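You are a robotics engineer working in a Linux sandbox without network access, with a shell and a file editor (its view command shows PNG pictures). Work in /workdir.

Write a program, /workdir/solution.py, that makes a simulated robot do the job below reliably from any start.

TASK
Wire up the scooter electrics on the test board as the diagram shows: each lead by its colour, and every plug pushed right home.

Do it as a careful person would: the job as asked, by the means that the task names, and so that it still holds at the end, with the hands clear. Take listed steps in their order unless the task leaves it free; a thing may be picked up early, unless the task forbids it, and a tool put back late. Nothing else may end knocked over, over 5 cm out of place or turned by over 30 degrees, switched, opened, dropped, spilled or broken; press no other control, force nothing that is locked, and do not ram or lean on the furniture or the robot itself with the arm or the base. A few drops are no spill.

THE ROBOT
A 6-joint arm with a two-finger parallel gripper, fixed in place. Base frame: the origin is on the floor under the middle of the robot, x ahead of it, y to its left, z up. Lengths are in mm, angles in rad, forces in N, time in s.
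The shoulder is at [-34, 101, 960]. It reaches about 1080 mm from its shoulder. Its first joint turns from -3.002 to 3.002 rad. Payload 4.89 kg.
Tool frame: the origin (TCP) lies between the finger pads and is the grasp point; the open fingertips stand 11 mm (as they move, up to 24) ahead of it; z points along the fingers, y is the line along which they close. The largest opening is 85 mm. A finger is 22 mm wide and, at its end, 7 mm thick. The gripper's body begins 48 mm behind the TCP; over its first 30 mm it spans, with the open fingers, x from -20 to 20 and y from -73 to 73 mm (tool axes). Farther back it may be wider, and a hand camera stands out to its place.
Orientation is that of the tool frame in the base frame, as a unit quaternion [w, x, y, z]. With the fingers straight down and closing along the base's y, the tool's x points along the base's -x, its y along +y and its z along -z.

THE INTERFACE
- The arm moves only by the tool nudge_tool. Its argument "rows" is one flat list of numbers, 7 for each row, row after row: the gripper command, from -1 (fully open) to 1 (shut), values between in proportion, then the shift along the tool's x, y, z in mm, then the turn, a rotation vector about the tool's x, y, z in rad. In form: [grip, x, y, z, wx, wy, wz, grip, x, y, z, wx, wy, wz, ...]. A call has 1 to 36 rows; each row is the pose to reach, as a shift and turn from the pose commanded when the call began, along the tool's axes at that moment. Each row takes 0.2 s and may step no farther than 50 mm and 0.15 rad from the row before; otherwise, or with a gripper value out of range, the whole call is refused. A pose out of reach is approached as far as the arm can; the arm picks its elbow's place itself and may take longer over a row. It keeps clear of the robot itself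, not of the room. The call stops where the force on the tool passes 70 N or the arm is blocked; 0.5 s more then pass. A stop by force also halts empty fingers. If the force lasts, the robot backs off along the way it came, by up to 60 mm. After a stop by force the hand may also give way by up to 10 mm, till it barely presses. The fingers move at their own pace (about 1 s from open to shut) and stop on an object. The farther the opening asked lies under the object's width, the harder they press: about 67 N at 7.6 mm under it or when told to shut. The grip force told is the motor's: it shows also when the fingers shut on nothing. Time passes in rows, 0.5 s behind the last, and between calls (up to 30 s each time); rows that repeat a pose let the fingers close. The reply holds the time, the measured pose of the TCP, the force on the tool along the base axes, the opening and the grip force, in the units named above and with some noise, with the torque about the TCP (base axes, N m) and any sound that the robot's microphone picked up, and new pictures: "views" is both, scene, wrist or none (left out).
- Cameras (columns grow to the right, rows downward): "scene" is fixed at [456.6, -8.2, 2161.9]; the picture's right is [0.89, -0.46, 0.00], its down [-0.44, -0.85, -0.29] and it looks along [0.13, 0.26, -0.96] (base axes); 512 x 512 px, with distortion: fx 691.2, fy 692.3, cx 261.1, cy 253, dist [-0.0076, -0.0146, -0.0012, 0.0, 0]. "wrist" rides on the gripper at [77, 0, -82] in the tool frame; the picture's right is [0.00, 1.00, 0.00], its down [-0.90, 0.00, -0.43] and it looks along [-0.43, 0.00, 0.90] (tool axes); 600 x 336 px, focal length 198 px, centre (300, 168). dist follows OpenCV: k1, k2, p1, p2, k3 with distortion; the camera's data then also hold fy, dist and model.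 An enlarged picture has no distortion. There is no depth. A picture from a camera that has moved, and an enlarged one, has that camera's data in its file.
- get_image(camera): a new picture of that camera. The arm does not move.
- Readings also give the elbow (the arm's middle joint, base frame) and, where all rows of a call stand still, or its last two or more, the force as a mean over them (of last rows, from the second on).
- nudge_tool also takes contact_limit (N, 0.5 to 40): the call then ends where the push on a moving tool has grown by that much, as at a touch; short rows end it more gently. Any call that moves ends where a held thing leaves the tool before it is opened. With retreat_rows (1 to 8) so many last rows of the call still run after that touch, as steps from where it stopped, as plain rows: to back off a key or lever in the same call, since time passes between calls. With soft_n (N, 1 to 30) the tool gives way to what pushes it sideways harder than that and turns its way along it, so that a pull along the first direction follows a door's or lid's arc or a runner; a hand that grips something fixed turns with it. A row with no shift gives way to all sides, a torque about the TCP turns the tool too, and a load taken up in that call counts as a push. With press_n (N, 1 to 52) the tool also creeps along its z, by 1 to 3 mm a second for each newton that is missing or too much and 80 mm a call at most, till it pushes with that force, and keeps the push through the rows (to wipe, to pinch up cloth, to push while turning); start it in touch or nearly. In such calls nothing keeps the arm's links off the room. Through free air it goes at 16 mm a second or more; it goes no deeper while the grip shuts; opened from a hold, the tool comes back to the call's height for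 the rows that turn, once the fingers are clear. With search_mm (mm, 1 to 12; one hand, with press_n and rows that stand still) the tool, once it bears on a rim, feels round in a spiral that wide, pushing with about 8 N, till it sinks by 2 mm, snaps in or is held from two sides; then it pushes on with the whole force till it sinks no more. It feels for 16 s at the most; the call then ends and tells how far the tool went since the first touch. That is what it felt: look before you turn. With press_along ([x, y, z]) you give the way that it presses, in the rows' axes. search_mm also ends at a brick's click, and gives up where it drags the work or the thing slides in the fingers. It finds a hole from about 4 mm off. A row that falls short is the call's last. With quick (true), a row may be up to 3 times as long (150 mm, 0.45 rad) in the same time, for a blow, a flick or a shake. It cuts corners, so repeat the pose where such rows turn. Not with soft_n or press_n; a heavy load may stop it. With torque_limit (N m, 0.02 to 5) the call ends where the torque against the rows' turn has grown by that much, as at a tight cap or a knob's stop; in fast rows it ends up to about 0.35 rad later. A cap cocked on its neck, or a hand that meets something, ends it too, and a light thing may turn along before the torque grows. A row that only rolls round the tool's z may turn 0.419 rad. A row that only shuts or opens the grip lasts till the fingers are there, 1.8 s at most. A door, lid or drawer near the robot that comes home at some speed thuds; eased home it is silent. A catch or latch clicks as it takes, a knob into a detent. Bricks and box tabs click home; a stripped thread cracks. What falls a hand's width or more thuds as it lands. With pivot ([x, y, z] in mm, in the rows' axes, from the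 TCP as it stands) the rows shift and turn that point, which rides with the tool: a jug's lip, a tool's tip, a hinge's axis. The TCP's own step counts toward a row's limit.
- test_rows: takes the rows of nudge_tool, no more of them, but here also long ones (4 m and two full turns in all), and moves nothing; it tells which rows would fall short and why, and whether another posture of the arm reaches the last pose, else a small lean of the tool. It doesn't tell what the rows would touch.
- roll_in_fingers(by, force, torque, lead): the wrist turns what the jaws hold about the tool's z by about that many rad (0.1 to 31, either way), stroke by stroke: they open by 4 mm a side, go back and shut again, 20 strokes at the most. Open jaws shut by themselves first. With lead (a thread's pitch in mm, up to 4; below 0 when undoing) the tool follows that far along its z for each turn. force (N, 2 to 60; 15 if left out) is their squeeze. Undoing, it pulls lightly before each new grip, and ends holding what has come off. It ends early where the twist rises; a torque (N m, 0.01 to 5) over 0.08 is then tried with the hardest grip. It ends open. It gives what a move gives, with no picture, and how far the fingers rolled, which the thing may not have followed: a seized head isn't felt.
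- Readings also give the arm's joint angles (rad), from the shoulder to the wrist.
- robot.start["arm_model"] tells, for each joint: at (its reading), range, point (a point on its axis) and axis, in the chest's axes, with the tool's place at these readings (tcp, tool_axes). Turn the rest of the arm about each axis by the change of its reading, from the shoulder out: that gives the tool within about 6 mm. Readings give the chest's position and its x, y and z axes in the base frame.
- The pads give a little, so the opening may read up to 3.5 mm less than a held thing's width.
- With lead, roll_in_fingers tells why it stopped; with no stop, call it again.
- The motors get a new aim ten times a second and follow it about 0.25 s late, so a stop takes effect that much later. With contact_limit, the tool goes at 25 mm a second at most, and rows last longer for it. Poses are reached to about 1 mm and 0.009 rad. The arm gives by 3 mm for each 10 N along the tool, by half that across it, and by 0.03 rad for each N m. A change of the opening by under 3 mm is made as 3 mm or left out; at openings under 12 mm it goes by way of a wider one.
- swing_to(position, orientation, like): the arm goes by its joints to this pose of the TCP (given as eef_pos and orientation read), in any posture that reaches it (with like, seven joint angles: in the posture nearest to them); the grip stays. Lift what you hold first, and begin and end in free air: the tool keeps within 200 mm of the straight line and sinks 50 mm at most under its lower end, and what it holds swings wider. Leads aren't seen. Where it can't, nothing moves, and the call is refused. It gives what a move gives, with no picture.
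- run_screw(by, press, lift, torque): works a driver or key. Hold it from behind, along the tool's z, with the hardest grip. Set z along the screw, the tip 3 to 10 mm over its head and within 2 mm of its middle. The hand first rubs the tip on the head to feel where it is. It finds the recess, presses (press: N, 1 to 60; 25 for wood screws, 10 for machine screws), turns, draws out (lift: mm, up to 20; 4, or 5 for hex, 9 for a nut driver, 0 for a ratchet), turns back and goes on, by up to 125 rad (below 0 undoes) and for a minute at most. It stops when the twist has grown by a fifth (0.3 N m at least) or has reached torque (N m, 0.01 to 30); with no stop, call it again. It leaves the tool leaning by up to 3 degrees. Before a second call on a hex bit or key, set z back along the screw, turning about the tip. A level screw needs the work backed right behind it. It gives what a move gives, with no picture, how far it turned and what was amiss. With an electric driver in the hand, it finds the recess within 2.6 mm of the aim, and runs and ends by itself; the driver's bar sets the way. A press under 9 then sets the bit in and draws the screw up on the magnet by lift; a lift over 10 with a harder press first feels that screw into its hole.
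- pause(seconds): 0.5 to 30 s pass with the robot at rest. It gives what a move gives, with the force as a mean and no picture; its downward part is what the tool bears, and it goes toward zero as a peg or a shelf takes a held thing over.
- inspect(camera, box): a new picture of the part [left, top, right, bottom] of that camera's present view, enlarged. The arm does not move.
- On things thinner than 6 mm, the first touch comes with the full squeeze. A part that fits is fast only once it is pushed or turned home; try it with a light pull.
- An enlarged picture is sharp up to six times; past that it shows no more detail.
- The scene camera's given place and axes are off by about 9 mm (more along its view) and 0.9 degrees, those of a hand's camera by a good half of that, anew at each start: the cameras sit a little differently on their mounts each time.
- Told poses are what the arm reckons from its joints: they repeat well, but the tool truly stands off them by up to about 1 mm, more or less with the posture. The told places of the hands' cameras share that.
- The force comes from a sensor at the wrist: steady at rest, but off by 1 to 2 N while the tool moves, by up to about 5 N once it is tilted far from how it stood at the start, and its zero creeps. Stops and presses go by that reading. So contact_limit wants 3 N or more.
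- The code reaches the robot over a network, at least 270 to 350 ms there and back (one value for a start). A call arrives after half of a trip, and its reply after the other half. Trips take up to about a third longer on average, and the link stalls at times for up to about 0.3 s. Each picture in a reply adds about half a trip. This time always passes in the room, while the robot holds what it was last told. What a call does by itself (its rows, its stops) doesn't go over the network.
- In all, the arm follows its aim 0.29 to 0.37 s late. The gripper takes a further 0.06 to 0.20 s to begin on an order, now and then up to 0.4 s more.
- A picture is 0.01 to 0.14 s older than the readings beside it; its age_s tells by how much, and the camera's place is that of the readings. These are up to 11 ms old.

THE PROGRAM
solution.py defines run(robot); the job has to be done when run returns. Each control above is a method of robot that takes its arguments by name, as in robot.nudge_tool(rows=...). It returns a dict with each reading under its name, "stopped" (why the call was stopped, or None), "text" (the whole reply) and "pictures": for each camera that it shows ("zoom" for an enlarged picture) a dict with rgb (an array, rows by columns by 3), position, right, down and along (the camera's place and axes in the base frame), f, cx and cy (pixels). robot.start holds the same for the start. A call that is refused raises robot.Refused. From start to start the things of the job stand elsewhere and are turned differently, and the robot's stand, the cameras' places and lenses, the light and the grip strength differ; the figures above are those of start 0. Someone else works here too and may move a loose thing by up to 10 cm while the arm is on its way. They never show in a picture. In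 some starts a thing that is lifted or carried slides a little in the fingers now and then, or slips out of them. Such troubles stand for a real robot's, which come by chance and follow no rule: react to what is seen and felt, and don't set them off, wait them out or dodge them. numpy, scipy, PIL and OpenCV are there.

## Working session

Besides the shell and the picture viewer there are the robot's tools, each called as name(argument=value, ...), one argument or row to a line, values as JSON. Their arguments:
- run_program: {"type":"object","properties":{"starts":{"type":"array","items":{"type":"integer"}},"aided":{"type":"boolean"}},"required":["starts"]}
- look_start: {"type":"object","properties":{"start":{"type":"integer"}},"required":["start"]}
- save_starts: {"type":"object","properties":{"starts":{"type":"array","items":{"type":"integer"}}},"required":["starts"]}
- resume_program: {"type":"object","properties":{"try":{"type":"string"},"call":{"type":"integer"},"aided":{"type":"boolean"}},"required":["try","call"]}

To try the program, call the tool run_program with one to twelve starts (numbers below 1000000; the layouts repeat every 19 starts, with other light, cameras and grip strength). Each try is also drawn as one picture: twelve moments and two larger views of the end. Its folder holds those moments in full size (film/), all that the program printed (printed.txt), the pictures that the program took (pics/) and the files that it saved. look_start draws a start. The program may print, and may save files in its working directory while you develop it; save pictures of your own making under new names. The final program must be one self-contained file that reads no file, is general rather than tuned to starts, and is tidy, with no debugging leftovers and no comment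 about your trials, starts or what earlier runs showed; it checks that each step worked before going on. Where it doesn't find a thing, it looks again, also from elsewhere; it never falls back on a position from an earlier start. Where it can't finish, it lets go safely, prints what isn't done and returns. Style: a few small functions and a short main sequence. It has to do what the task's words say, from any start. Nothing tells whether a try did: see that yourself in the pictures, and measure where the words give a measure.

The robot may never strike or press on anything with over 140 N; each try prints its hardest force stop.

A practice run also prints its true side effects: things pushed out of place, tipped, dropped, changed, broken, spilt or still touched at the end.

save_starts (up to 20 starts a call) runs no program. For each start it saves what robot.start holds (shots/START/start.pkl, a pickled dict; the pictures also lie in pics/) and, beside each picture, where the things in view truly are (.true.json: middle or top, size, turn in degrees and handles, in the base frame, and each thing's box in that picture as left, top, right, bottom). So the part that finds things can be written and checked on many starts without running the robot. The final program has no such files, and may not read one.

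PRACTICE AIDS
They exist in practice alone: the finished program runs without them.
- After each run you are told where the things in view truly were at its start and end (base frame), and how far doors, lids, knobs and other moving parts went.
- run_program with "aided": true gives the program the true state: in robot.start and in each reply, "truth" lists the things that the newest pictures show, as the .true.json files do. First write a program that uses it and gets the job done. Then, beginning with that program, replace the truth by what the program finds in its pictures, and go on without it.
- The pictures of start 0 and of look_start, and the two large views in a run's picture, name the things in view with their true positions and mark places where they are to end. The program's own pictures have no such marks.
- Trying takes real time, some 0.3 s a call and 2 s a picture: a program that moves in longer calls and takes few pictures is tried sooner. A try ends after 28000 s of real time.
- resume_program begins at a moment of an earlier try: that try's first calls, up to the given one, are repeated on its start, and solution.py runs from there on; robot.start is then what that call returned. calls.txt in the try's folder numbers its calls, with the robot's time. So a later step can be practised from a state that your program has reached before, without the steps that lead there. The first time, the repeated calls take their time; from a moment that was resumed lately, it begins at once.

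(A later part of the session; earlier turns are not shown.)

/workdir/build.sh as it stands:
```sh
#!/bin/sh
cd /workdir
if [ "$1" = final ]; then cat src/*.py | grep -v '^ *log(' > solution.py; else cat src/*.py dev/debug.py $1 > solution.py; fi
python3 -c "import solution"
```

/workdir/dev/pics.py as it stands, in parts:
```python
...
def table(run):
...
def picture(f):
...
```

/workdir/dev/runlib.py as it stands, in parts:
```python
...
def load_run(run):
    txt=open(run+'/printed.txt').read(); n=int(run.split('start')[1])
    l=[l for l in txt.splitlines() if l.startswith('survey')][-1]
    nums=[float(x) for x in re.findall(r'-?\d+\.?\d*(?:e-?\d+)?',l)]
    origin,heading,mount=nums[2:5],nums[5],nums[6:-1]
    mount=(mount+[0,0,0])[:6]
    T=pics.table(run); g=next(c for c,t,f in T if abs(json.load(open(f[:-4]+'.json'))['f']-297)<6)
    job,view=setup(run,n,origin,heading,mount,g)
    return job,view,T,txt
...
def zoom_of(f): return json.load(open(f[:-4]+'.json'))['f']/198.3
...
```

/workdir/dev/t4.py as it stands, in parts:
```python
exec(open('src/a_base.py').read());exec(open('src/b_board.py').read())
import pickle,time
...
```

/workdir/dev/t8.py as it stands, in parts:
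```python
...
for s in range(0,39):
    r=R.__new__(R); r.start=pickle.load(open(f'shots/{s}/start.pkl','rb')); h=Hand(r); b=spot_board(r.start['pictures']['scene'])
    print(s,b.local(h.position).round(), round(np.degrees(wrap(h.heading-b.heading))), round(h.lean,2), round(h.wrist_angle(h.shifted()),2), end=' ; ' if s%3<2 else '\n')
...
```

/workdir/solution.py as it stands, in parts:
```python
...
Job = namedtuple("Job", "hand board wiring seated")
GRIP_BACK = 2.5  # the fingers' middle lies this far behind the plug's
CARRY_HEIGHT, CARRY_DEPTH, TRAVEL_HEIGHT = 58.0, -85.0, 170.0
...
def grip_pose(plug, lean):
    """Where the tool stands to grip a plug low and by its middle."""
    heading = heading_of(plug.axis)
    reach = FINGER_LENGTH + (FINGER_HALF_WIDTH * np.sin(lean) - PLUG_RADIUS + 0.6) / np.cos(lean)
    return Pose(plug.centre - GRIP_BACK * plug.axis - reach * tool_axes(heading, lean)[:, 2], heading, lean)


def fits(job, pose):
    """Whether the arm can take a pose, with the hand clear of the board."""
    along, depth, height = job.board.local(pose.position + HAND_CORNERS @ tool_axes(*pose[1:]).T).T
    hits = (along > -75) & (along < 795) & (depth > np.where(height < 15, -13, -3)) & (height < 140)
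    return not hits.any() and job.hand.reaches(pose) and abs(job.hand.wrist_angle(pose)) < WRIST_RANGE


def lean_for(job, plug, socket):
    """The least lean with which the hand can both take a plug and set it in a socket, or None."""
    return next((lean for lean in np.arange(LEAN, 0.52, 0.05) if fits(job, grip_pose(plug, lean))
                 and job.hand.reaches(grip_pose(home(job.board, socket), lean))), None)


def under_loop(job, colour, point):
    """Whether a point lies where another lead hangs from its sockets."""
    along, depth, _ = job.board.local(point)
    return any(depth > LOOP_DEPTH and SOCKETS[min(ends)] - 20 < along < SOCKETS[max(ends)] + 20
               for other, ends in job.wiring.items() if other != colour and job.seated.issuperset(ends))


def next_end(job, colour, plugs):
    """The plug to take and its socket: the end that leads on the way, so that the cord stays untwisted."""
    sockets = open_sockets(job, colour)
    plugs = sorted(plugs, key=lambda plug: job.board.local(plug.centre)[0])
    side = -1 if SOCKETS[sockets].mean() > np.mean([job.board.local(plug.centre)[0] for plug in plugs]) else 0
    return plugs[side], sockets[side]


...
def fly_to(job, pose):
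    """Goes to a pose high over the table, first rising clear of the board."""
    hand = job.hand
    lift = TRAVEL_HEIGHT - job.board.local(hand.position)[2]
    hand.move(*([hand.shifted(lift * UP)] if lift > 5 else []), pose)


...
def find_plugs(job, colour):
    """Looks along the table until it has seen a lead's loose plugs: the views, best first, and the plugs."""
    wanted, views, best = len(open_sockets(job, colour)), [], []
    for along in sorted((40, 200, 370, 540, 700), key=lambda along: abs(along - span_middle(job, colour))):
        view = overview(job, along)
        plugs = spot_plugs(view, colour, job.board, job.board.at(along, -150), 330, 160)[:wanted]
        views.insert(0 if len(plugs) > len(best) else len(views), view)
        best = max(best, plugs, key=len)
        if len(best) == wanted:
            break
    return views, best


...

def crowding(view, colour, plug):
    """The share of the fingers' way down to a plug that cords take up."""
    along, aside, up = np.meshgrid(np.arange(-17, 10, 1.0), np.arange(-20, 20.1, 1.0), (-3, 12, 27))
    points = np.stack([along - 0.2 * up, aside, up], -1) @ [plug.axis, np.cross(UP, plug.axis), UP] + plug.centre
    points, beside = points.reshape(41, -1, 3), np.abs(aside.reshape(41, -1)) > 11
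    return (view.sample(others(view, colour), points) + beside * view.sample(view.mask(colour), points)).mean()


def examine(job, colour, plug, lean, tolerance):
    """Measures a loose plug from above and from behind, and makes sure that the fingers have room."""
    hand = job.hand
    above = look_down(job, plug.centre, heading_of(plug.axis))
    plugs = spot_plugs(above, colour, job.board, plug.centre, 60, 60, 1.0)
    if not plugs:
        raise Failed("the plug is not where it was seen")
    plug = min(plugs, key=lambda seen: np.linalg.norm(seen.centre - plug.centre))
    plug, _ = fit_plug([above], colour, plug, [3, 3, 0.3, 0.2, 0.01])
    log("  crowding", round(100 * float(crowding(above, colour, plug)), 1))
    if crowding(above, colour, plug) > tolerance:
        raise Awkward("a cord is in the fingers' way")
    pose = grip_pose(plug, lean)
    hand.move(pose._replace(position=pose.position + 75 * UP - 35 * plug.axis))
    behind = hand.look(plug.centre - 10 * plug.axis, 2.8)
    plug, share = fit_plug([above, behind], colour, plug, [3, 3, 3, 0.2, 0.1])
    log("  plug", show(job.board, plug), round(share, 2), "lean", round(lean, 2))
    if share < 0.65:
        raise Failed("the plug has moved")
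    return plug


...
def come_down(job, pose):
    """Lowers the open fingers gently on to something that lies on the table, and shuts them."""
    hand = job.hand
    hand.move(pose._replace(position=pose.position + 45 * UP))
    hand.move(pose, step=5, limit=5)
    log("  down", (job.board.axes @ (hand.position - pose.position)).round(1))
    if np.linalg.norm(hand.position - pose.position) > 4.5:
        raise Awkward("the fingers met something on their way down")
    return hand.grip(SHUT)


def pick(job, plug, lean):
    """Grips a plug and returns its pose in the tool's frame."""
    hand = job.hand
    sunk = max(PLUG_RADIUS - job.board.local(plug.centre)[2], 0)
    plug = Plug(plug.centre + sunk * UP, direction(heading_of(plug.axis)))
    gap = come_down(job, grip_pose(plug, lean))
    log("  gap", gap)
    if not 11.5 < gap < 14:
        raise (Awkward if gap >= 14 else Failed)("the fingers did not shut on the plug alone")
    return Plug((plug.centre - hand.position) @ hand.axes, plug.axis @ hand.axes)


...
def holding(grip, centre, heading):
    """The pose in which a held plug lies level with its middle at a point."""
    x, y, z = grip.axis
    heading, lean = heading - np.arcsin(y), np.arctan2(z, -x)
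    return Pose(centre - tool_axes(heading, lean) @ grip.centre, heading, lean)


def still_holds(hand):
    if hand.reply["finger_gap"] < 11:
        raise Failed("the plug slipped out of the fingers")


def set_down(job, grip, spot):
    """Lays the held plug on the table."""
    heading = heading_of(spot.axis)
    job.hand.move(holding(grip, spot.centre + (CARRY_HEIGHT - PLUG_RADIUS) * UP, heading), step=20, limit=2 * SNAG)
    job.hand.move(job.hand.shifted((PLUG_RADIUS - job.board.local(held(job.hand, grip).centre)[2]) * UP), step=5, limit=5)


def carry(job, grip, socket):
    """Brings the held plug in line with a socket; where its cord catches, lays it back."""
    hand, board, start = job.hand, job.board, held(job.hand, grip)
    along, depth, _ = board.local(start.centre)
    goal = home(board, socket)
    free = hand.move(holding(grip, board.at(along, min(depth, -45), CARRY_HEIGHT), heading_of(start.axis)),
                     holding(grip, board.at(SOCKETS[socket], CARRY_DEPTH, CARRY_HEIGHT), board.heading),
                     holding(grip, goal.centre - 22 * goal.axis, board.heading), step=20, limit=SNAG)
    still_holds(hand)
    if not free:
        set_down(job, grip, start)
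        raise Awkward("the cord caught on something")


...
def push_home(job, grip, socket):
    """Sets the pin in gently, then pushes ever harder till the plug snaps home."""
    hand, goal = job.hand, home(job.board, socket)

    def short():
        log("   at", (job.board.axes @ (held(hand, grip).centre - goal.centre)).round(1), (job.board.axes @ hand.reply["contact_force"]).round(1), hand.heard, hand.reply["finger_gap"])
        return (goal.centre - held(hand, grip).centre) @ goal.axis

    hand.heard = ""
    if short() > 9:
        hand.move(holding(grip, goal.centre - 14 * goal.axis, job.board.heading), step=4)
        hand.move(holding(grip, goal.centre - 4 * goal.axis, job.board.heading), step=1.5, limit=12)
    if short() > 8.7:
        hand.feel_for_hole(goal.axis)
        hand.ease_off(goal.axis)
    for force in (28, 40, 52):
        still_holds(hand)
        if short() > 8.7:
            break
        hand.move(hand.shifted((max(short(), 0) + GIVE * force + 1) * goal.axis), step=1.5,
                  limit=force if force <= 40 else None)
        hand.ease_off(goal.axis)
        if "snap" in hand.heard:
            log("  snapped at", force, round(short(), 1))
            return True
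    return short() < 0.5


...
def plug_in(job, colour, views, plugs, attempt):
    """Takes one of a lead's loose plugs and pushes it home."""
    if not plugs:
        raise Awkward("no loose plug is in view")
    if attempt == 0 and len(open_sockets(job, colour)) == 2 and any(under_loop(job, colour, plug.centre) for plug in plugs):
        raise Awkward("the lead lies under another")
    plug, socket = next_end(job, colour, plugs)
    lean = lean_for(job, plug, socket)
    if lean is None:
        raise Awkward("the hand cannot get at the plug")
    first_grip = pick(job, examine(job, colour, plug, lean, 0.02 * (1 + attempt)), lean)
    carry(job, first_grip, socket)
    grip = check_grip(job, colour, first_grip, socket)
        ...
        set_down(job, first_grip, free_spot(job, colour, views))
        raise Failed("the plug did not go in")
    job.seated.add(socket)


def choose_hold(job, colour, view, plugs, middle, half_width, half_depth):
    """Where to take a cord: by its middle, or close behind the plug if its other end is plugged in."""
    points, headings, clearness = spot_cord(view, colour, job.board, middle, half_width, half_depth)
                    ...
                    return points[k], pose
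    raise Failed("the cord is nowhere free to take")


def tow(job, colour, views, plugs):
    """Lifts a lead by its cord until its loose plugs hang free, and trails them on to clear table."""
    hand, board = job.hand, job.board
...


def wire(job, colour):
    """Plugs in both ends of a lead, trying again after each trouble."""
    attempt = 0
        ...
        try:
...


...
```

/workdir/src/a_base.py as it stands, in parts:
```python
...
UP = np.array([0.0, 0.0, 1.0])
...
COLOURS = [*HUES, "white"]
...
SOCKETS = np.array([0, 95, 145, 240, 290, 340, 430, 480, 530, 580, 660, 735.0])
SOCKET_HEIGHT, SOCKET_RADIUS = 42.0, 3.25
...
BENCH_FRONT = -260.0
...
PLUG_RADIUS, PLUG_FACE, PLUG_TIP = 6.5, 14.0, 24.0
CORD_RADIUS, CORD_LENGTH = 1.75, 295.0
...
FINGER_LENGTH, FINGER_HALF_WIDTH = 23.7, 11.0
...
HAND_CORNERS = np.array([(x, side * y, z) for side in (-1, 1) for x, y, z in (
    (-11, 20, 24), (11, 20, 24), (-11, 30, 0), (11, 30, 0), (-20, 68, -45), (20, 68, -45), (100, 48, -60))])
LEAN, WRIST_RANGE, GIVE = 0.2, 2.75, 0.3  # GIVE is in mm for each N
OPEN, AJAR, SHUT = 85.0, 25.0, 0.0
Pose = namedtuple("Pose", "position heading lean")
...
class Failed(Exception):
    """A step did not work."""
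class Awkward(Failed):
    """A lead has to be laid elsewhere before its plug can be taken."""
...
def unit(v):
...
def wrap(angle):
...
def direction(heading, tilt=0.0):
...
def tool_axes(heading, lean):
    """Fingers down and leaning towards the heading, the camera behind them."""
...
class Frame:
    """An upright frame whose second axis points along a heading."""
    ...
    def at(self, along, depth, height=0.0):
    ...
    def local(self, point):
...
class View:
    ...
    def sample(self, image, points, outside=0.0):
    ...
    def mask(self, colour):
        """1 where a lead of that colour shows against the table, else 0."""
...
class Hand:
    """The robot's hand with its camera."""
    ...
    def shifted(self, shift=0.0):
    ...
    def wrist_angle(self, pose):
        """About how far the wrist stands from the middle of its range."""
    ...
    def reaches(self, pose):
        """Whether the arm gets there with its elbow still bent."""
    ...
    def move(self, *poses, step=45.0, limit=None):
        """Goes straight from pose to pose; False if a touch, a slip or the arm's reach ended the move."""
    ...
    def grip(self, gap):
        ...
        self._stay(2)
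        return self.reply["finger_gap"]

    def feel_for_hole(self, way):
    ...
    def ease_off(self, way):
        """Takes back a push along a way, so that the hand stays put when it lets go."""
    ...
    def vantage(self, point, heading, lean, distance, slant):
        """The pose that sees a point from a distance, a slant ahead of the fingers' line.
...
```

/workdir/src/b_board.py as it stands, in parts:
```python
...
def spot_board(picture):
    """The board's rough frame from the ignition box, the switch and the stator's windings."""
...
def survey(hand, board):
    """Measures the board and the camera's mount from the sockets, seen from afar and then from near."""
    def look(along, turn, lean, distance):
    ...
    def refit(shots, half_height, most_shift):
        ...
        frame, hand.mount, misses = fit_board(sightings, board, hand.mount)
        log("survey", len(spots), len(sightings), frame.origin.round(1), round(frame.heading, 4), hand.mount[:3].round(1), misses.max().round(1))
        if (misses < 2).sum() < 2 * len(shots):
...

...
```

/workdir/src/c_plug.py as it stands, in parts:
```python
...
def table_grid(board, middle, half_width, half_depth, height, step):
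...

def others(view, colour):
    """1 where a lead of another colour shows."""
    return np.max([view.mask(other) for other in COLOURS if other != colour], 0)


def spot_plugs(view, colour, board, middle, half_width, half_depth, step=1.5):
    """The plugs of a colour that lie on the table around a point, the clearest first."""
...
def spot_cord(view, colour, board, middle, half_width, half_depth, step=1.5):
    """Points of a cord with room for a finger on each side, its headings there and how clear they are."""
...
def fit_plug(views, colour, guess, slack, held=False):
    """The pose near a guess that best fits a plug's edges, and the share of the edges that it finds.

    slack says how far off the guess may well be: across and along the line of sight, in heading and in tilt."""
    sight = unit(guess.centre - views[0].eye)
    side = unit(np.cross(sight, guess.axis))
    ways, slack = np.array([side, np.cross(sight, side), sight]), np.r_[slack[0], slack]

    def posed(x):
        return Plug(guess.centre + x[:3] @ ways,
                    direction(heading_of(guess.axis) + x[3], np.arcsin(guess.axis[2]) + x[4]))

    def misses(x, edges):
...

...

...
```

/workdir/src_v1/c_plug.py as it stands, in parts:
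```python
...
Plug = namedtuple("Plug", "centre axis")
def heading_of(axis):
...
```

View /workdir/tmp/m.png

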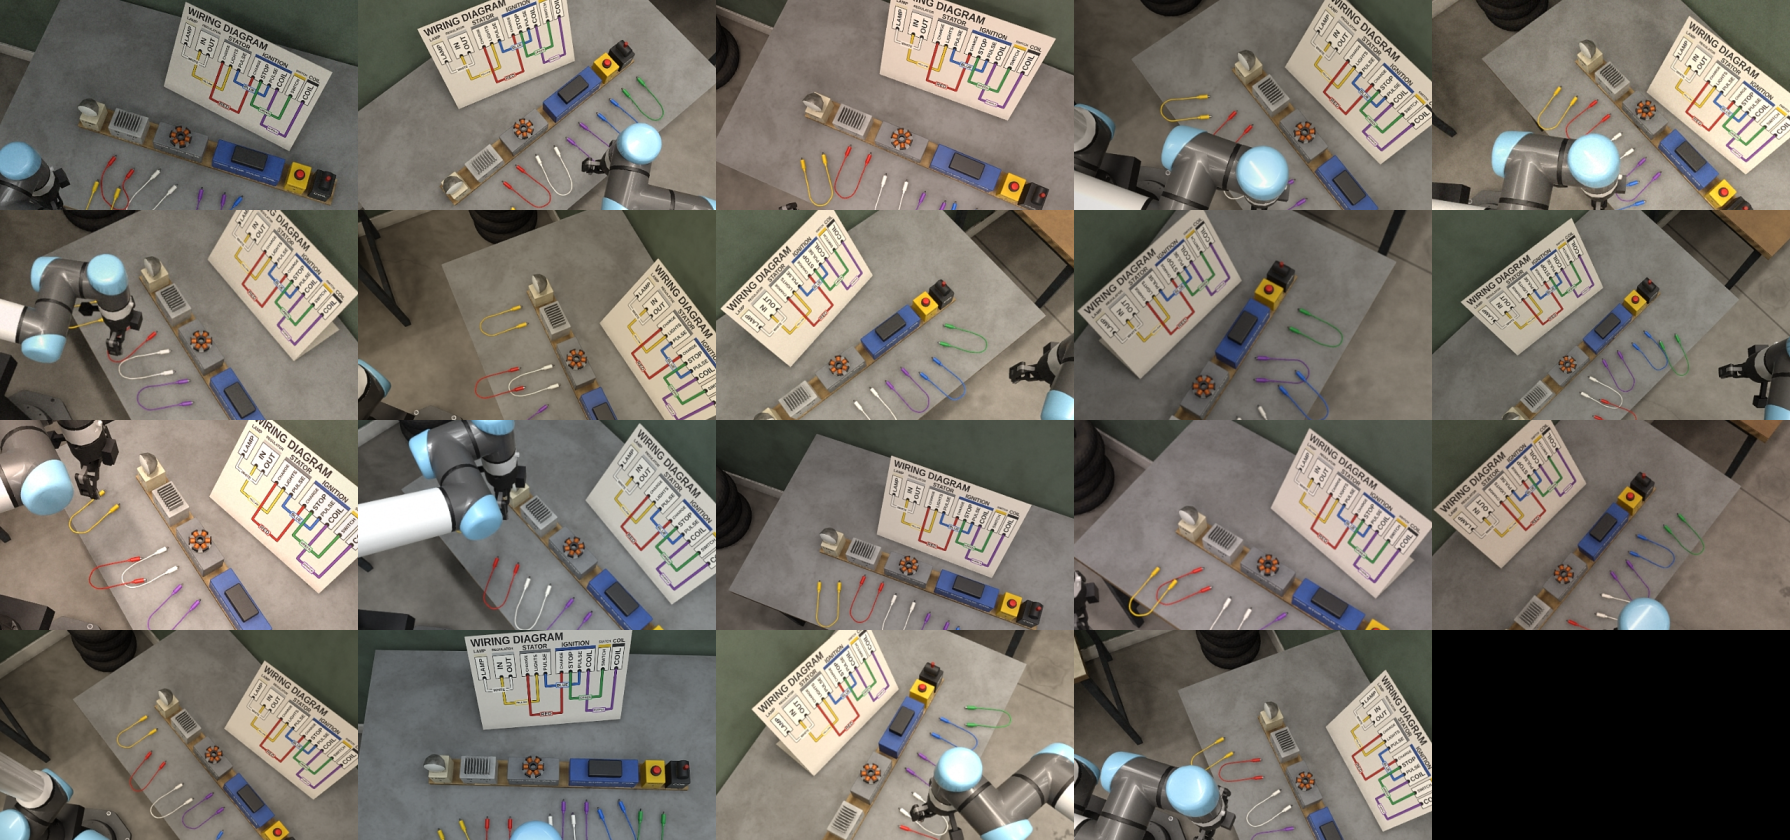

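```bash
cd /workdir && python3 - <<'E'
s=open('src/c_plug.py').read()
s=s.replace('''    slack says how far off the guess may well be: across and along the line of sight, in heading and in tilt."""
    sight = unit(guess.centre - views[0].eye)
    side = unit(np.cross(sight, guess.axis))
    ways, slack = np.array([side, np.cross(sight, side), sight]), np.r_[slack[0], slack]

    def posed(x):
        return Plug(guess.centre + x[:3] @ ways,
                    direction(heading_of(guess.axis) + x[3], np.arcsin(guess.axis[2]) + x[4]))
''','''    slack says how far off the guess may well be: sideways, lengthways, in height, heading and tilt."""
    frame = Frame(guess.centre, heading_of(guess.axis))

    def posed(x):
        return Plug(frame.at(*x[:3]), direction(frame.heading + x[3], np.arcsin(guess.axis[2]) + x[4]))
''')
s=s.replace('''def others(view, colour):
    """1 where a lead of another colour shows."""
    return np.max([view.mask(other) for other in COLOURS if other != colour], 0)
''','''def others(view, colour, among=COLOURS):
    """1 where a lead of another colour shows."""
    return np.max([view.mask(other) * (other != colour) for other in {colour, *among}], 0)
''')
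open('src/c_plug.py','w').write(s)
s=open('src/b_board.py').read()
s=s.replace("hand.mount[:3].round(1)","hand.mount.round(4)")
open('src/b_board.py','w').write(s)
E
cat > src/d_work.py <<'E'


# ---------------------------------------------------------------- planning

Job = namedtuple("Job", "hand board wiring seated freed")
GRIP_BACK = 2.5  # the fingers' middle lies this far behind the plug's
CARRY_HEIGHT, CARRY_DEPTH, TRAVEL_HEIGHT = 58.0, -85.0, 170.0
LOOP_DEPTH = -160.0  # a plugged-in lead hangs out this far
SNAG = 7.0  # a pull that means a cord is caught


def home(board, socket):
    return Plug(board.at(SOCKETS[socket], -PLUG_FACE, SOCKET_HEIGHT), direction(board.heading))


def open_sockets(job, colour):
    return [socket for socket in job.wiring[colour] if socket not in job.seated]


def span_middle(job, colour):
    return SOCKETS[list(job.wiring[colour])].mean()


def grip_pose(plug, lean):
    """Where the tool stands to grip a plug low and by its middle."""
    heading = heading_of(plug.axis)
    reach = FINGER_LENGTH + (FINGER_HALF_WIDTH * np.sin(lean) - PLUG_RADIUS + 0.6) / np.cos(lean)
    return Pose(plug.centre - GRIP_BACK * plug.axis - reach * tool_axes(heading, lean)[:, 2], heading, lean)


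def fits(job, pose):
    """Whether the arm can take a pose, with the hand clear of the board."""
    along, depth, height = job.board.local(pose.position + HAND_CORNERS @ tool_axes(*pose[1:]).T).T
    hits = (along > -75) & (along < 795) & (depth > np.where(height < 15, -13, -3)) & (height < 140)
    return not hits.any() and job.hand.reaches(pose) and abs(job.hand.wrist_angle(pose)) < WRIST_RANGE


def lean_for(job, plug, socket):
    """The least lean with which the hand can both take a plug and set it in a socket, or None."""
    return next((lean for lean in np.arange(LEAN, 0.52, 0.05) if fits(job, grip_pose(plug, lean))
                 and job.hand.reaches(grip_pose(home(job.board, socket), lean))), None)


def under_loop(job, colour, point):
    """Whether a point lies where another lead hangs from its sockets."""
    along, depth, _ = job.board.local(point)
    return any(depth > LOOP_DEPTH and SOCKETS[min(ends)] - 20 < along < SOCKETS[max(ends)] + 20
               for other, ends in job.wiring.items() if other != colour and job.seated.issuperset(ends))


def next_end(job, colour, plugs):
    """The plug to take and its socket: the end that leads on the way, so that the cord stays untwisted."""
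    sockets = open_sockets(job, colour)
    plugs = sorted(plugs, key=lambda plug: job.board.local(plug.centre)[0])
    side = -1 if SOCKETS[sockets].mean() > np.mean([job.board.local(plug.centre)[0] for plug in plugs]) else 0
    return plugs[side], sockets[side]


def free_spot(job, colour, views, sockets, lag=0.0):
    """A pose on clear table for the plugs of some sockets, laid down by a hand that is a lag behind them."""
    board, middle, pair = job.board, SOCKETS[sockets].mean(), len(sockets) == 2
    anchors = [home(board, socket).centre for socket in job.seated.intersection(job.wiring[colour])]
    masks = [others(view, colour) for view in views]
    patch = np.meshgrid(np.arange(-30, 31, 3.0) * (3 if pair else 1), np.arange(-45, 36, 3.0))

    def cost(spot):
        frame, grasp = Frame(spot.centre, heading_of(spot.axis)), spot.centre - lag * spot.axis
        clutter = np.min([view.sample(mask, frame.at(*patch), 0.3) for view, mask in zip(views, masks)], 0).mean()
        taut = any(np.linalg.norm(grasp - anchor) + 25 * abs(wrap(heading_of(grasp - anchor) - frame.heading))
                   > CORD_LENGTH - lag - 10 for anchor in anchors)
        unfit = any(lean_for(job, Plug(frame.at(side * pair, 0), spot.axis), sockets[0]) is None for side in (-55, 55))
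        way = np.linalg.norm(spot.centre - board.at(middle, -110))
        return 30 * clutter + way / 400 + 0.1 * abs(wrap(frame.heading - board.heading)) + 10 * (taut or unfit)

    spot = min((Plug(board.at(along, depth, PLUG_RADIUS), direction(board.heading + turn))
                for along in np.arange(max(middle - 300, -160), middle + 300, 20)
                for depth in ((-80, -100, -120) if pair else (-80, -110, -140, -170, -200))
                for turn in ((0,) if pair else (-1.5, -0.75, 0, 0.75, 1.5))), key=cost)
    log("  spot", show(board, spot), round(cost(spot), 2))
    return spot


# ---------------------------------------------------------------- looking for leads

def fly_to(job, pose):
    """Goes to a pose high over the table, first rising clear of the board."""
    hand = job.hand
    lift = TRAVEL_HEIGHT - job.board.local(hand.position)[2]
    hand.move(*([hand.shifted(lift * UP)] if lift > 5 else []), pose)


def overview(job, along):
    target = job.board.at(along, -160)
    fly_to(job, job.hand.vantage(target, job.board.heading, 0.1, 330, 0.2))
    return job.hand.look(target, 1.5)


def find_plugs(job, colour):
    """Looks along the table until it has seen a lead's loose plugs: the views, best first, and the plugs."""
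    wanted, views, best = len(open_sockets(job, colour)), [], []
    for along in sorted((40, 200, 370, 540, 700), key=lambda along: abs(along - span_middle(job, colour))):
        view = overview(job, along)
        plugs = spot_plugs(view, colour, job.board, job.board.at(along, -150), 330, 160)[:wanted]
        views.insert(0 if len(plugs) > len(best) else len(views), view)
        best = max(best, plugs, key=len)
        if len(best) == wanted:
            break
    return views, best


def look_down(job, point, heading):
    fly_to(job, job.hand.vantage(point, heading, 0.0, 270, 0.05))
    return job.hand.look(point, 2.5)


def crowded(job, view, colour, plug):
    """Whether a cord crosses over a plug, or a plugged-in one is in the fingers' way down to it."""
    frame = Frame(plug.centre, heading_of(plug.axis))
    aside, along = np.meshgrid(np.arange(-20, 20.1, 1.0), np.arange(-17, 10, 1.0))
    fixed = others(view, colour, [other for other, ends in job.wiring.items() if job.seated.intersection(ends)])
    hanging = np.mean([view.sample(fixed, frame.at(aside, along - 0.2 * up, up)) for up in (-3, 12, 27)])
    beside = view.sample(view.mask(colour), frame.at(aside, along))[np.abs(aside) > 11].mean()
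    over = view.sample(others(view, colour), frame.at(aside, along + 4))[np.abs(aside) < 4].mean()
    log("  crowding", np.round([100 * hanging, 100 * beside, 100 * over]))
    return hanging > 0.03 or beside > 0.15 or over > 0.05


def examine(job, colour, plug, lean, insist):
    """Measures a loose plug from above and from behind, and makes sure that the fingers have room."""
    hand = job.hand
    above = look_down(job, plug.centre, heading_of(plug.axis))
    plugs = spot_plugs(above, colour, job.board, plug.centre, 60, 60, 1.0)
    if not plugs:
        raise Failed("the plug is not where it was seen")
    plug = min(plugs, key=lambda seen: np.linalg.norm(seen.centre - plug.centre))
    plug, _ = fit_plug([above], colour, plug, [5, 5, 0.3, 0.3, 0.01])
    if crowded(job, above, colour, plug) and not insist:
        raise Awkward("a cord is in the fingers' way")
    pose = grip_pose(plug, lean)
    hand.move(pose._replace(position=pose.position + 75 * UP - 35 * plug.axis))
    behind = hand.look(plug.centre - 10 * plug.axis, 2.8)
    plug, share = fit_plug([above, behind], colour, plug, [5, 5, 5, 0.3, 0.1])
    log("  plug", show(job.board, plug), round(share, 2), "lean", round(lean, 2))
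    if share < 0.65:
        raise Failed("the plug has moved")
    return plug


def plug_at(job, colour, socket):
    """The plug of a colour that stands in a socket, however deep, or None."""
    hand, goal = job.hand, home(job.board, socket)
    fly_to(job, hand.vantage(goal.centre, job.board.heading, 0.1, 230, 0.1))
    view = hand.look(goal.centre, 4)
    plug, share = max((fit_plug([view], colour, Plug(goal.centre - out * goal.axis, goal.axis), [1, 4, 0.3, 0.1, 0.05])
                       for out in (0, 5)), key=lambda fit: fit[1])
    log(" socket", socket, (job.board.axes @ (plug.centre - goal.centre)).round(1), show(job.board, plug)[3:], round(share, 2))
    return plug if share > 0.55 else None


# ---------------------------------------------------------------- handling plugs

def come_down(job, pose):
    """Lowers the open fingers gently round something, and shuts them."""
    hand = job.hand
    hand.move(pose._replace(position=pose.position + 45 * UP))
    hand.move(pose, step=5, limit=5)
    log("  down", (job.board.axes @ (hand.position - pose.position)).round(1))
    if np.linalg.norm(hand.position - pose.position) > 4.5:
        raise Awkward("the fingers met something on their way down")
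    return hand.grip(SHUT)


def pick(job, plug, lean):
    """Grips a plug and returns its pose in the tool's frame."""
    hand = job.hand
    sunk = max(PLUG_RADIUS - job.board.local(plug.centre)[2], 0)
    plug = Plug(plug.centre + sunk * UP, plug.axis if abs(plug.axis[2]) > 0.1 else direction(heading_of(plug.axis)))
    gap = come_down(job, grip_pose(plug, lean))
    log("  gap", gap)
    if not 11.5 < gap < 14:
        raise (Awkward if gap >= 14 else Failed)("the fingers did not shut on the plug alone")
    return Plug((plug.centre - hand.position) @ hand.axes, plug.axis @ hand.axes)


def held(hand, grip):
    return Plug(hand.position + hand.axes @ grip.centre, hand.axes @ grip.axis)


def holding(grip, centre, heading):
    """The pose in which a held plug lies level with its middle at a point."""
    x, y, z = grip.axis
    heading, lean = heading - np.arcsin(y), np.arctan2(z, -x)
    return Pose(centre - tool_axes(heading, lean) @ grip.centre, heading, lean)


def still_holds(hand):
    if hand.reply["finger_gap"] < 11:
        raise Failed("the plug slipped out of the fingers")


def set_down(job, grip, spot):
    """Lays the held plug on the table."""
    hand = job.hand
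    hand.move(holding(grip, spot.centre + (CARRY_HEIGHT - PLUG_RADIUS) * UP, heading_of(spot.axis)),
              step=20, limit=2 * SNAG)
    hand.move(hand.shifted((PLUG_RADIUS - job.board.local(held(hand, grip).centre)[2]) * UP), step=5, limit=5)


def carry(job, grip, socket):
    """Brings the held plug in line with a socket; where its cord catches, lays it back."""
    hand, board, start = job.hand, job.board, held(job.hand, grip)
    along, depth, _ = board.local(start.centre)
    goal = home(board, socket)
    free = hand.move(holding(grip, board.at(along, min(depth, -45), CARRY_HEIGHT), heading_of(start.axis)),
                     holding(grip, board.at(SOCKETS[socket], CARRY_DEPTH, CARRY_HEIGHT), board.heading),
                     holding(grip, goal.centre - 22 * goal.axis, board.heading), step=20, limit=SNAG)
    still_holds(hand)
    if not free:
        set_down(job, grip, start)
        raise Awkward("the cord caught on something")


def check_grip(job, colour, grip):
    """Measures how the plug sits in the fingers; None if it has slid too far to be put in."""
    hand, plug = job.hand, held(job.hand, grip)
    view = hand.look(plug.centre + 5 * plug.axis, 4.2)
    seen, share = max((fit_plug([view], colour, Plug(plug.centre, direction(heading_of(plug.axis), tilt)),
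                                [3, 2.5, 0.8, 0.015, 0.15], held=True) for tilt in (0, -0.25, 0.25)),
                      key=lambda fit: fit[1])
    log("  in hand", Frame(plug.centre, heading_of(plug.axis)).local(seen.centre).round(1), show(job.board, seen)[3:], round(share, 2))
    grip = Plug((seen.centre - hand.position) @ hand.axes, seen.axis @ hand.axes)
    slid = abs((seen.centre - plug.centre) @ plug.axis)
    return grip if share > 0.55 and slid < 4 and 0.1 < holding(grip, seen.centre, 0).lean < 0.6 else None


def push_home(job, grip, socket):
    """Sets the pin in gently, then pushes ever harder till the plug snaps home."""
    hand, goal = job.hand, home(job.board, socket)

    def short():
        return (goal.centre - held(hand, grip).centre) @ goal.axis

    hand.heard = ""
    if short() > 10:
        hand.move(holding(grip, goal.centre - 14 * goal.axis, job.board.heading), step=4)
        hand.move(holding(grip, goal.centre - 4 * goal.axis, job.board.heading), step=1.5, limit=12)
        log("   at", state(job, grip, goal))
    if short() > 8.7:
        hand.feel_for_hole(goal.axis)
        hand.ease_off(goal.axis)
        log("  felt", state(job, grip, goal))
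    for force in (28, 40, 52):
        if short() > 8.7 or hand.reply["finger_gap"] < 11:
            return False
        hand.move(hand.shifted((max(short(), 0) + GIVE * force + 1) * goal.axis), step=1.5,
                  limit=force if force <= 40 else None)
        hand.ease_off(goal.axis)
        log("  push", force, state(job, grip, goal))
        if "snap" in hand.heard:
            return True
    return short() < 0.5


def let_go(job):
    hand = job.hand
    if hand.gap == SHUT:
        hand.grip(AJAR)
    if job.board.local(hand.position)[2] < 100:
        back = -hand.axes[:, 2]
        hand.move(hand.shifted(15 * back), hand.shifted(40 * back), hand.shifted(85 * back), step=25)


def plug_in(job, colour, views, plugs, insist):
    """Takes one of a lead's loose plugs and pushes it home."""
    if not plugs:
        raise Awkward("no loose plug is in view")
    if colour not in job.freed and any(under_loop(job, colour, plug.centre) for plug in plugs) and not insist:
        raise Awkward("the lead lies under another")
    plug, socket = next_end(job, colour, plugs)
    lean = lean_for(job, plug, socket)
    if lean is None:
        raise Awkward("the hand cannot get at the plug")
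    first_grip = pick(job, examine(job, colour, plug, lean, insist), lean)
    carry(job, first_grip, socket)
    job.freed.add(colour)
    grip = check_grip(job, colour, first_grip)
    if grip is None or not push_home(job, grip, socket):
        still_holds(job.hand)
        job.hand.move(job.hand.shifted(-30 * direction(job.board.heading)), step=5)
        set_down(job, first_grip, free_spot(job, colour, views, [socket]))
        raise Failed("the plug did not go in")
    job.seated.add(socket)


def press_in_place(job, colour):
    """Pushes home a plug that already stands in one of a lead's open sockets; False if there is none."""
    for socket in open_sockets(job, colour):
        plug = plug_at(job, colour, socket)
        if plug is not None:
            lean = lean_for(job, Plug(plug.centre - 20 * plug.axis, plug.axis), socket) or LEAN
            if push_home(job, pick(job, plug, lean), socket):
                job.seated.add(socket)
            return True
    return False


# ---------------------------------------------------------------- handling cords

def choose_hold(job, colour, view, plugs, middle, half_width, half_depth):
    """Where to take a cord: by its middle, or close behind the plug if its other end is plugged in."""
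    points, headings, clearness = spot_cord(view, colour, job.board, middle, half_width, half_depth)
    nearest = np.min([np.linalg.norm(points - plug.centre, axis=1) for plug in plugs], 0) if plugs else 0
    wanted = 170 if len(open_sockets(job, colour)) == 2 else 50
    overhang = BENCH_FRONT - job.board.local(points)[:, 1]
    for k in np.argsort(np.abs(nearest - wanted) + 60 * (1 - clearness) + 30 * (np.abs(overhang - 15) < 15)):
        for heading in sorted(headings[k] + np.array([0, np.pi]), key=lambda h: abs(wrap(h - job.board.heading))):
            for lean in (0.0, 0.25):
                height = 0.5 + FINGER_HALF_WIDTH * np.sin(lean) - 12 * (overhang[k] > 30)
                tips = points[k] + (height - CORD_RADIUS) * UP
                pose = Pose(tips - FINGER_LENGTH * tool_axes(heading, lean)[:, 2], heading, lean)
                if fits(job, pose):
                    return points[k], pose
    raise Failed("the cord is nowhere free to take")


def tow(job, colour, views, plugs):
    """Lifts a lead by its cord until its loose plugs hang free, and trails them on to clear table."""
    hand, board, sockets = job.hand, job.board, open_sockets(job, colour)
    point, pose = choose_hold(job, colour, views[0], plugs, board.at(board.local(views[0].eye)[0], -190), 330, 190)
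    point, pose = choose_hold(job, colour, look_down(job, point, pose.heading), plugs, point, 30, 30)
    ahead = min([plug.centre - point for plug in plugs], key=np.linalg.norm, default=100 * direction(board.heading))
    lag = np.linalg.norm(ahead) if len(sockets) == 1 else max(CORD_LENGTH + 10 - np.linalg.norm(ahead), 150)
    spot = free_spot(job, colour, views, sockets, lag)
    if len(sockets) == 1:
        heading = pose.heading + wrap(heading_of(spot.axis) - heading_of(ahead))
    else:
        heading = board.heading + np.copysign(np.pi / 2, wrap(pose.heading - board.heading))
    log("  tow", board.local(point).round(), "lag", round(lag), "turn", round(wrap(heading - pose.heading), 2))
    gap = come_down(job, pose)
    log("  gap", gap)
    along, depth, _ = board.local(pose.position)
    if not hand.move(pose._replace(position=board.at(along, max(depth, -190), lag + 85)), step=20, limit=SNAG):
        hand.move(pose, step=20, limit=SNAG)
        raise Failed("the cord caught on something")
    tip = spot.centre + 30 * spot.axis + (FINGER_LENGTH - PLUG_RADIUS + 5) * UP
    arc = [Pose(tip + (lag + 30) * direction(heading_of(-spot.axis), angle), heading, pose.lean)
           for angle in np.linspace(np.pi / 2, 0, 7)]
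    if hand.move(arc[0]._replace(position=arc[0].position + 30 * UP), step=25) and hand.move(*arc, step=20):
        job.freed.add(colour)


# ---------------------------------------------------------------- the job

def advance(job, colour, attempt):
    """Brings a lead one step on: plugs in one of its ends, or lays it where that can be done."""
    views, plugs = find_plugs(job, colour)
    log(colour, open_sockets(job, colour), [show(job.board, plug)[[0, 1, 3]].round() for plug in plugs], "t", job.hand.reply["t"])
    try:
        if len(plugs) == len(open_sockets(job, colour)) or not press_in_place(job, colour):
            plug_in(job, colour, views, plugs, insist=attempt % 3 == 2)
    except Awkward as trouble:
        log("  AWKWARD", trouble)
        if job.board.local(job.hand.position)[2] < 100:
            let_go(job)
            views, plugs = find_plugs(job, colour)
        tow(job, colour, views, plugs)


def wire(job, colour):
    """Plugs in both ends of a lead, trying again after each trouble."""
    for left in (2, 1):
        for attempt in range(7):
            if len(open_sockets(job, colour)) < left:
                break
            try:
                advance(job, colour, attempt)
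            except Failed as trouble:
                log("  FAILED", trouble)
            let_go(job)


def check_sockets(job):
    """Looks at each socket that counts as done, and strikes off those whose plug is not right home."""
    for socket in sorted(job.seated):
        colour = next(colour for colour, ends in job.wiring.items() if socket in ends)
        plug = plug_at(job, colour, socket)
        if plug is None or job.board.local(plug.centre)[1] < -PLUG_FACE - 1.5:
            job.seated.remove(socket)


WIRING = {"white": (0, 2), "yellow": (1, 4), "red": (3, 6), "blue": (5, 8), "green": (7, 10), "purple": (9, 11)}


def run(robot):
    hand = Hand(robot)
    board = survey(hand, spot_board(robot.start["pictures"]["scene"]))
    job = Job(hand, board, WIRING, set(), set())
    hand.gap = AJAR
    view = overview(job, 200)
    hand.grey = np.median(view.sample(view.picture["rgb"], table_grid(board, board.at(200, -130), 250, 100, 0, 4)).reshape(-1, 3), 0)
    target = board.at(420, 260, 170)
    fly_to(job, hand.vantage(target, board.heading, 0.7, 520, 0.25))
    hand.look(target, 1.8)
    for _ in range(2):
        for colour in sorted(job.wiring, key=lambda colour: abs(span_middle(job, colour) - SOCKETS[-1] / 2)):
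            wire(job, colour)
        check_sockets(job)
        if len(job.seated) == len(SOCKETS):
            break
    overview(job, 370)
    print("seated", sorted(job.seated), hand.reply["t"])
E
cat > dev/debug.py <<'E'


LOG = []


def log(*a):
    LOG.append(" ".join(str(v).replace("array", "").replace("\n", "") for v in a))
    open("log.txt", "a").write(LOG[-1] + "\n")


def show(board, plug):
    return np.r_[board.local(plug.centre), np.degrees([wrap(heading_of(plug.axis) - board.heading), np.arcsin(plug.axis[2])])].round(1)


def state(job, grip, goal):
    hand = job.hand
    return f'{(job.board.axes @ (held(hand, grip).centre - goal.centre)).round(1)} {(job.board.axes @ hand.reply["contact_force"]).round()} {hand.heard[7:]} {hand.reply["finger_gap"] if hand.reply["finger_gap"] != 12.9 else ""}'


np.set_printoptions(suppress=True)
E
cat > dev/sum.sh <<'E'
#!/bin/sh
grep -v '^   at\|^survey\|^ socket\|^  down\|^  gap 12.9\|crowding .0. 0. 0..\|stop stopped in row [0-9]*: the force on the tool changed' $1/log.txt | cut -c1-150 | sed 's/  */ /g; s/\[ /[/g; s/ \]/]/g; s/\.\([] ,]\)/\1/g; s/ lean 0.2$//' | awk '/^[a-z]/{printf "\n"} {printf "%s |", $0}'; echo
E
sed -i "s#open(run+'/printed.txt')#open(run+'/log.txt' if glob.glob(run+'/log.txt') else run+'/printed.txt')#" dev/runlib.py
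./build.sh; cat > dev/t9.py <<'E'
from runlib import *
for run in sys.argv[1:]:
    job,view,T,txt=load_run(run); b=job.board
    for k,(c,t,f) in enumerate([r for r in T if abs(zoom_of(r[2])-4)<.1]):
        col=next(q for q,e in WIRING.items() if k in e); goal=home(b,k)
        plug,share=max((fit_plug([view(c)],col,Plug(goal.centre-o*goal.axis,goal.axis),[1,4,.3,.1,.05]) for o in (0,5)),key=lambda f:f[1])
        print(k,(b.axes@(plug.centre-goal.centre)).round(1),show(b,plug)[3:],round(share,2),end=' | ')
    print()
E
python3 dev/t9.py runs/011_start1 runs/011_start6; rm -f log.txt
```

```text
Traceback (most recent call last):
  File "/workdir/dev/t9.py", line 3, in <module>
    job,view,T,txt=load_run(run); b=job.board
                   ~~~~~~~~^^^^^
  File "/workdir/dev/runlib.py", line 10, in load_run
    job,view=setup(run,n,origin,heading,mount,g)
             ~~~~~^^^^^^^^^^^^^^^^^^^^^^^^^^^^^^
  File "/workdir/dev/off.py", line 14, in setup
    return Job(hand,board,WIRING,set()),view
           ~~~^^^^^^^^^^^^^^^^^^^^^^^^^
TypeError: Job.__new__() missing 1 required positional argument: 'freed'
```

```bash
cd /workdir && sed -i 's/WIRING,set())/WIRING,set(),set())/' dev/off.py && python3 dev/t9.py runs/011_start1 runs/011_start6; rm -f log.txt
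```

```text
0 [-0.  -2.7 -0. ] [-0.3  0.2] 0.12 | 1 [ 0.   0.  -0.1] [-0.1 -2.1] 1.0 | 2 [ 0.  -2.4 -0. ] [0.5 0.4] 0.15 | 3 [ 0.  -0.1 -0.1] [ 0.9 -2.2] 1.0 | 4 [-0.2  0.  -0.1] [-0.3 -2. ] 0.97 | 5 [ 0.3 -0.3 -0.1] [ 0.6 -2.2] 1.0 | 6 [-0.2  0.  -0.1] [-0.3 -2.1] 1.0 | 7 [ 0.2  0.1 -0.2] [ 0.4 -1.7] 1.0 | 8 [ 0.1  0.2 -0.1] [-0.4 -2. ] 1.0 | 9 [ 0.2 -0.3 -0.1] [ 0.7 -1.5] 1.0 | 10 [-0.2 -0.7 -0.1] [ 1.  -0.7] 0.76 | 11 [ 0.6 -0.2 -0.1] [ 0.1 -1.5] 1.0 | 
0 [-1.   2.2 -0. ] [ 0.5 -1.6] 1.0 | 1 [-0.6  2.4 -0.2] [-0.2 -2.4] 1.0 | 2 [-0.7  2.2 -0.1] [-1.  -1.3] 0.74 | 3 [-1.3  2.2 -0.1] [ 0.5 -1.7] 1.0 | 4 [-1.3  2.1 -0.1] [-0.5 -2.1] 1.0 | 5 [-0.6  2.2 -0.2] [ 0.6 -1.9] 1.0 | 6 [-2.2  1.8 -0. ] [-1.2 -2.1] 1.0 | 7 [-1.1  2.1 -0.2] [ 0.8 -2.1] 1.0 | 8 [-1.1  1.9 -0.2] [-0.3 -2. ] 1.0 | 9 [-1.6  2.2 -0. ] [ 1.  -1.5] 1.0 | 10 [-0.7  1.4 -0.1] [-1.1 -0.5] 0.62 | 11 [-1.   2.  -0.2] [-0.5 -1.4] 1.0 | 
```

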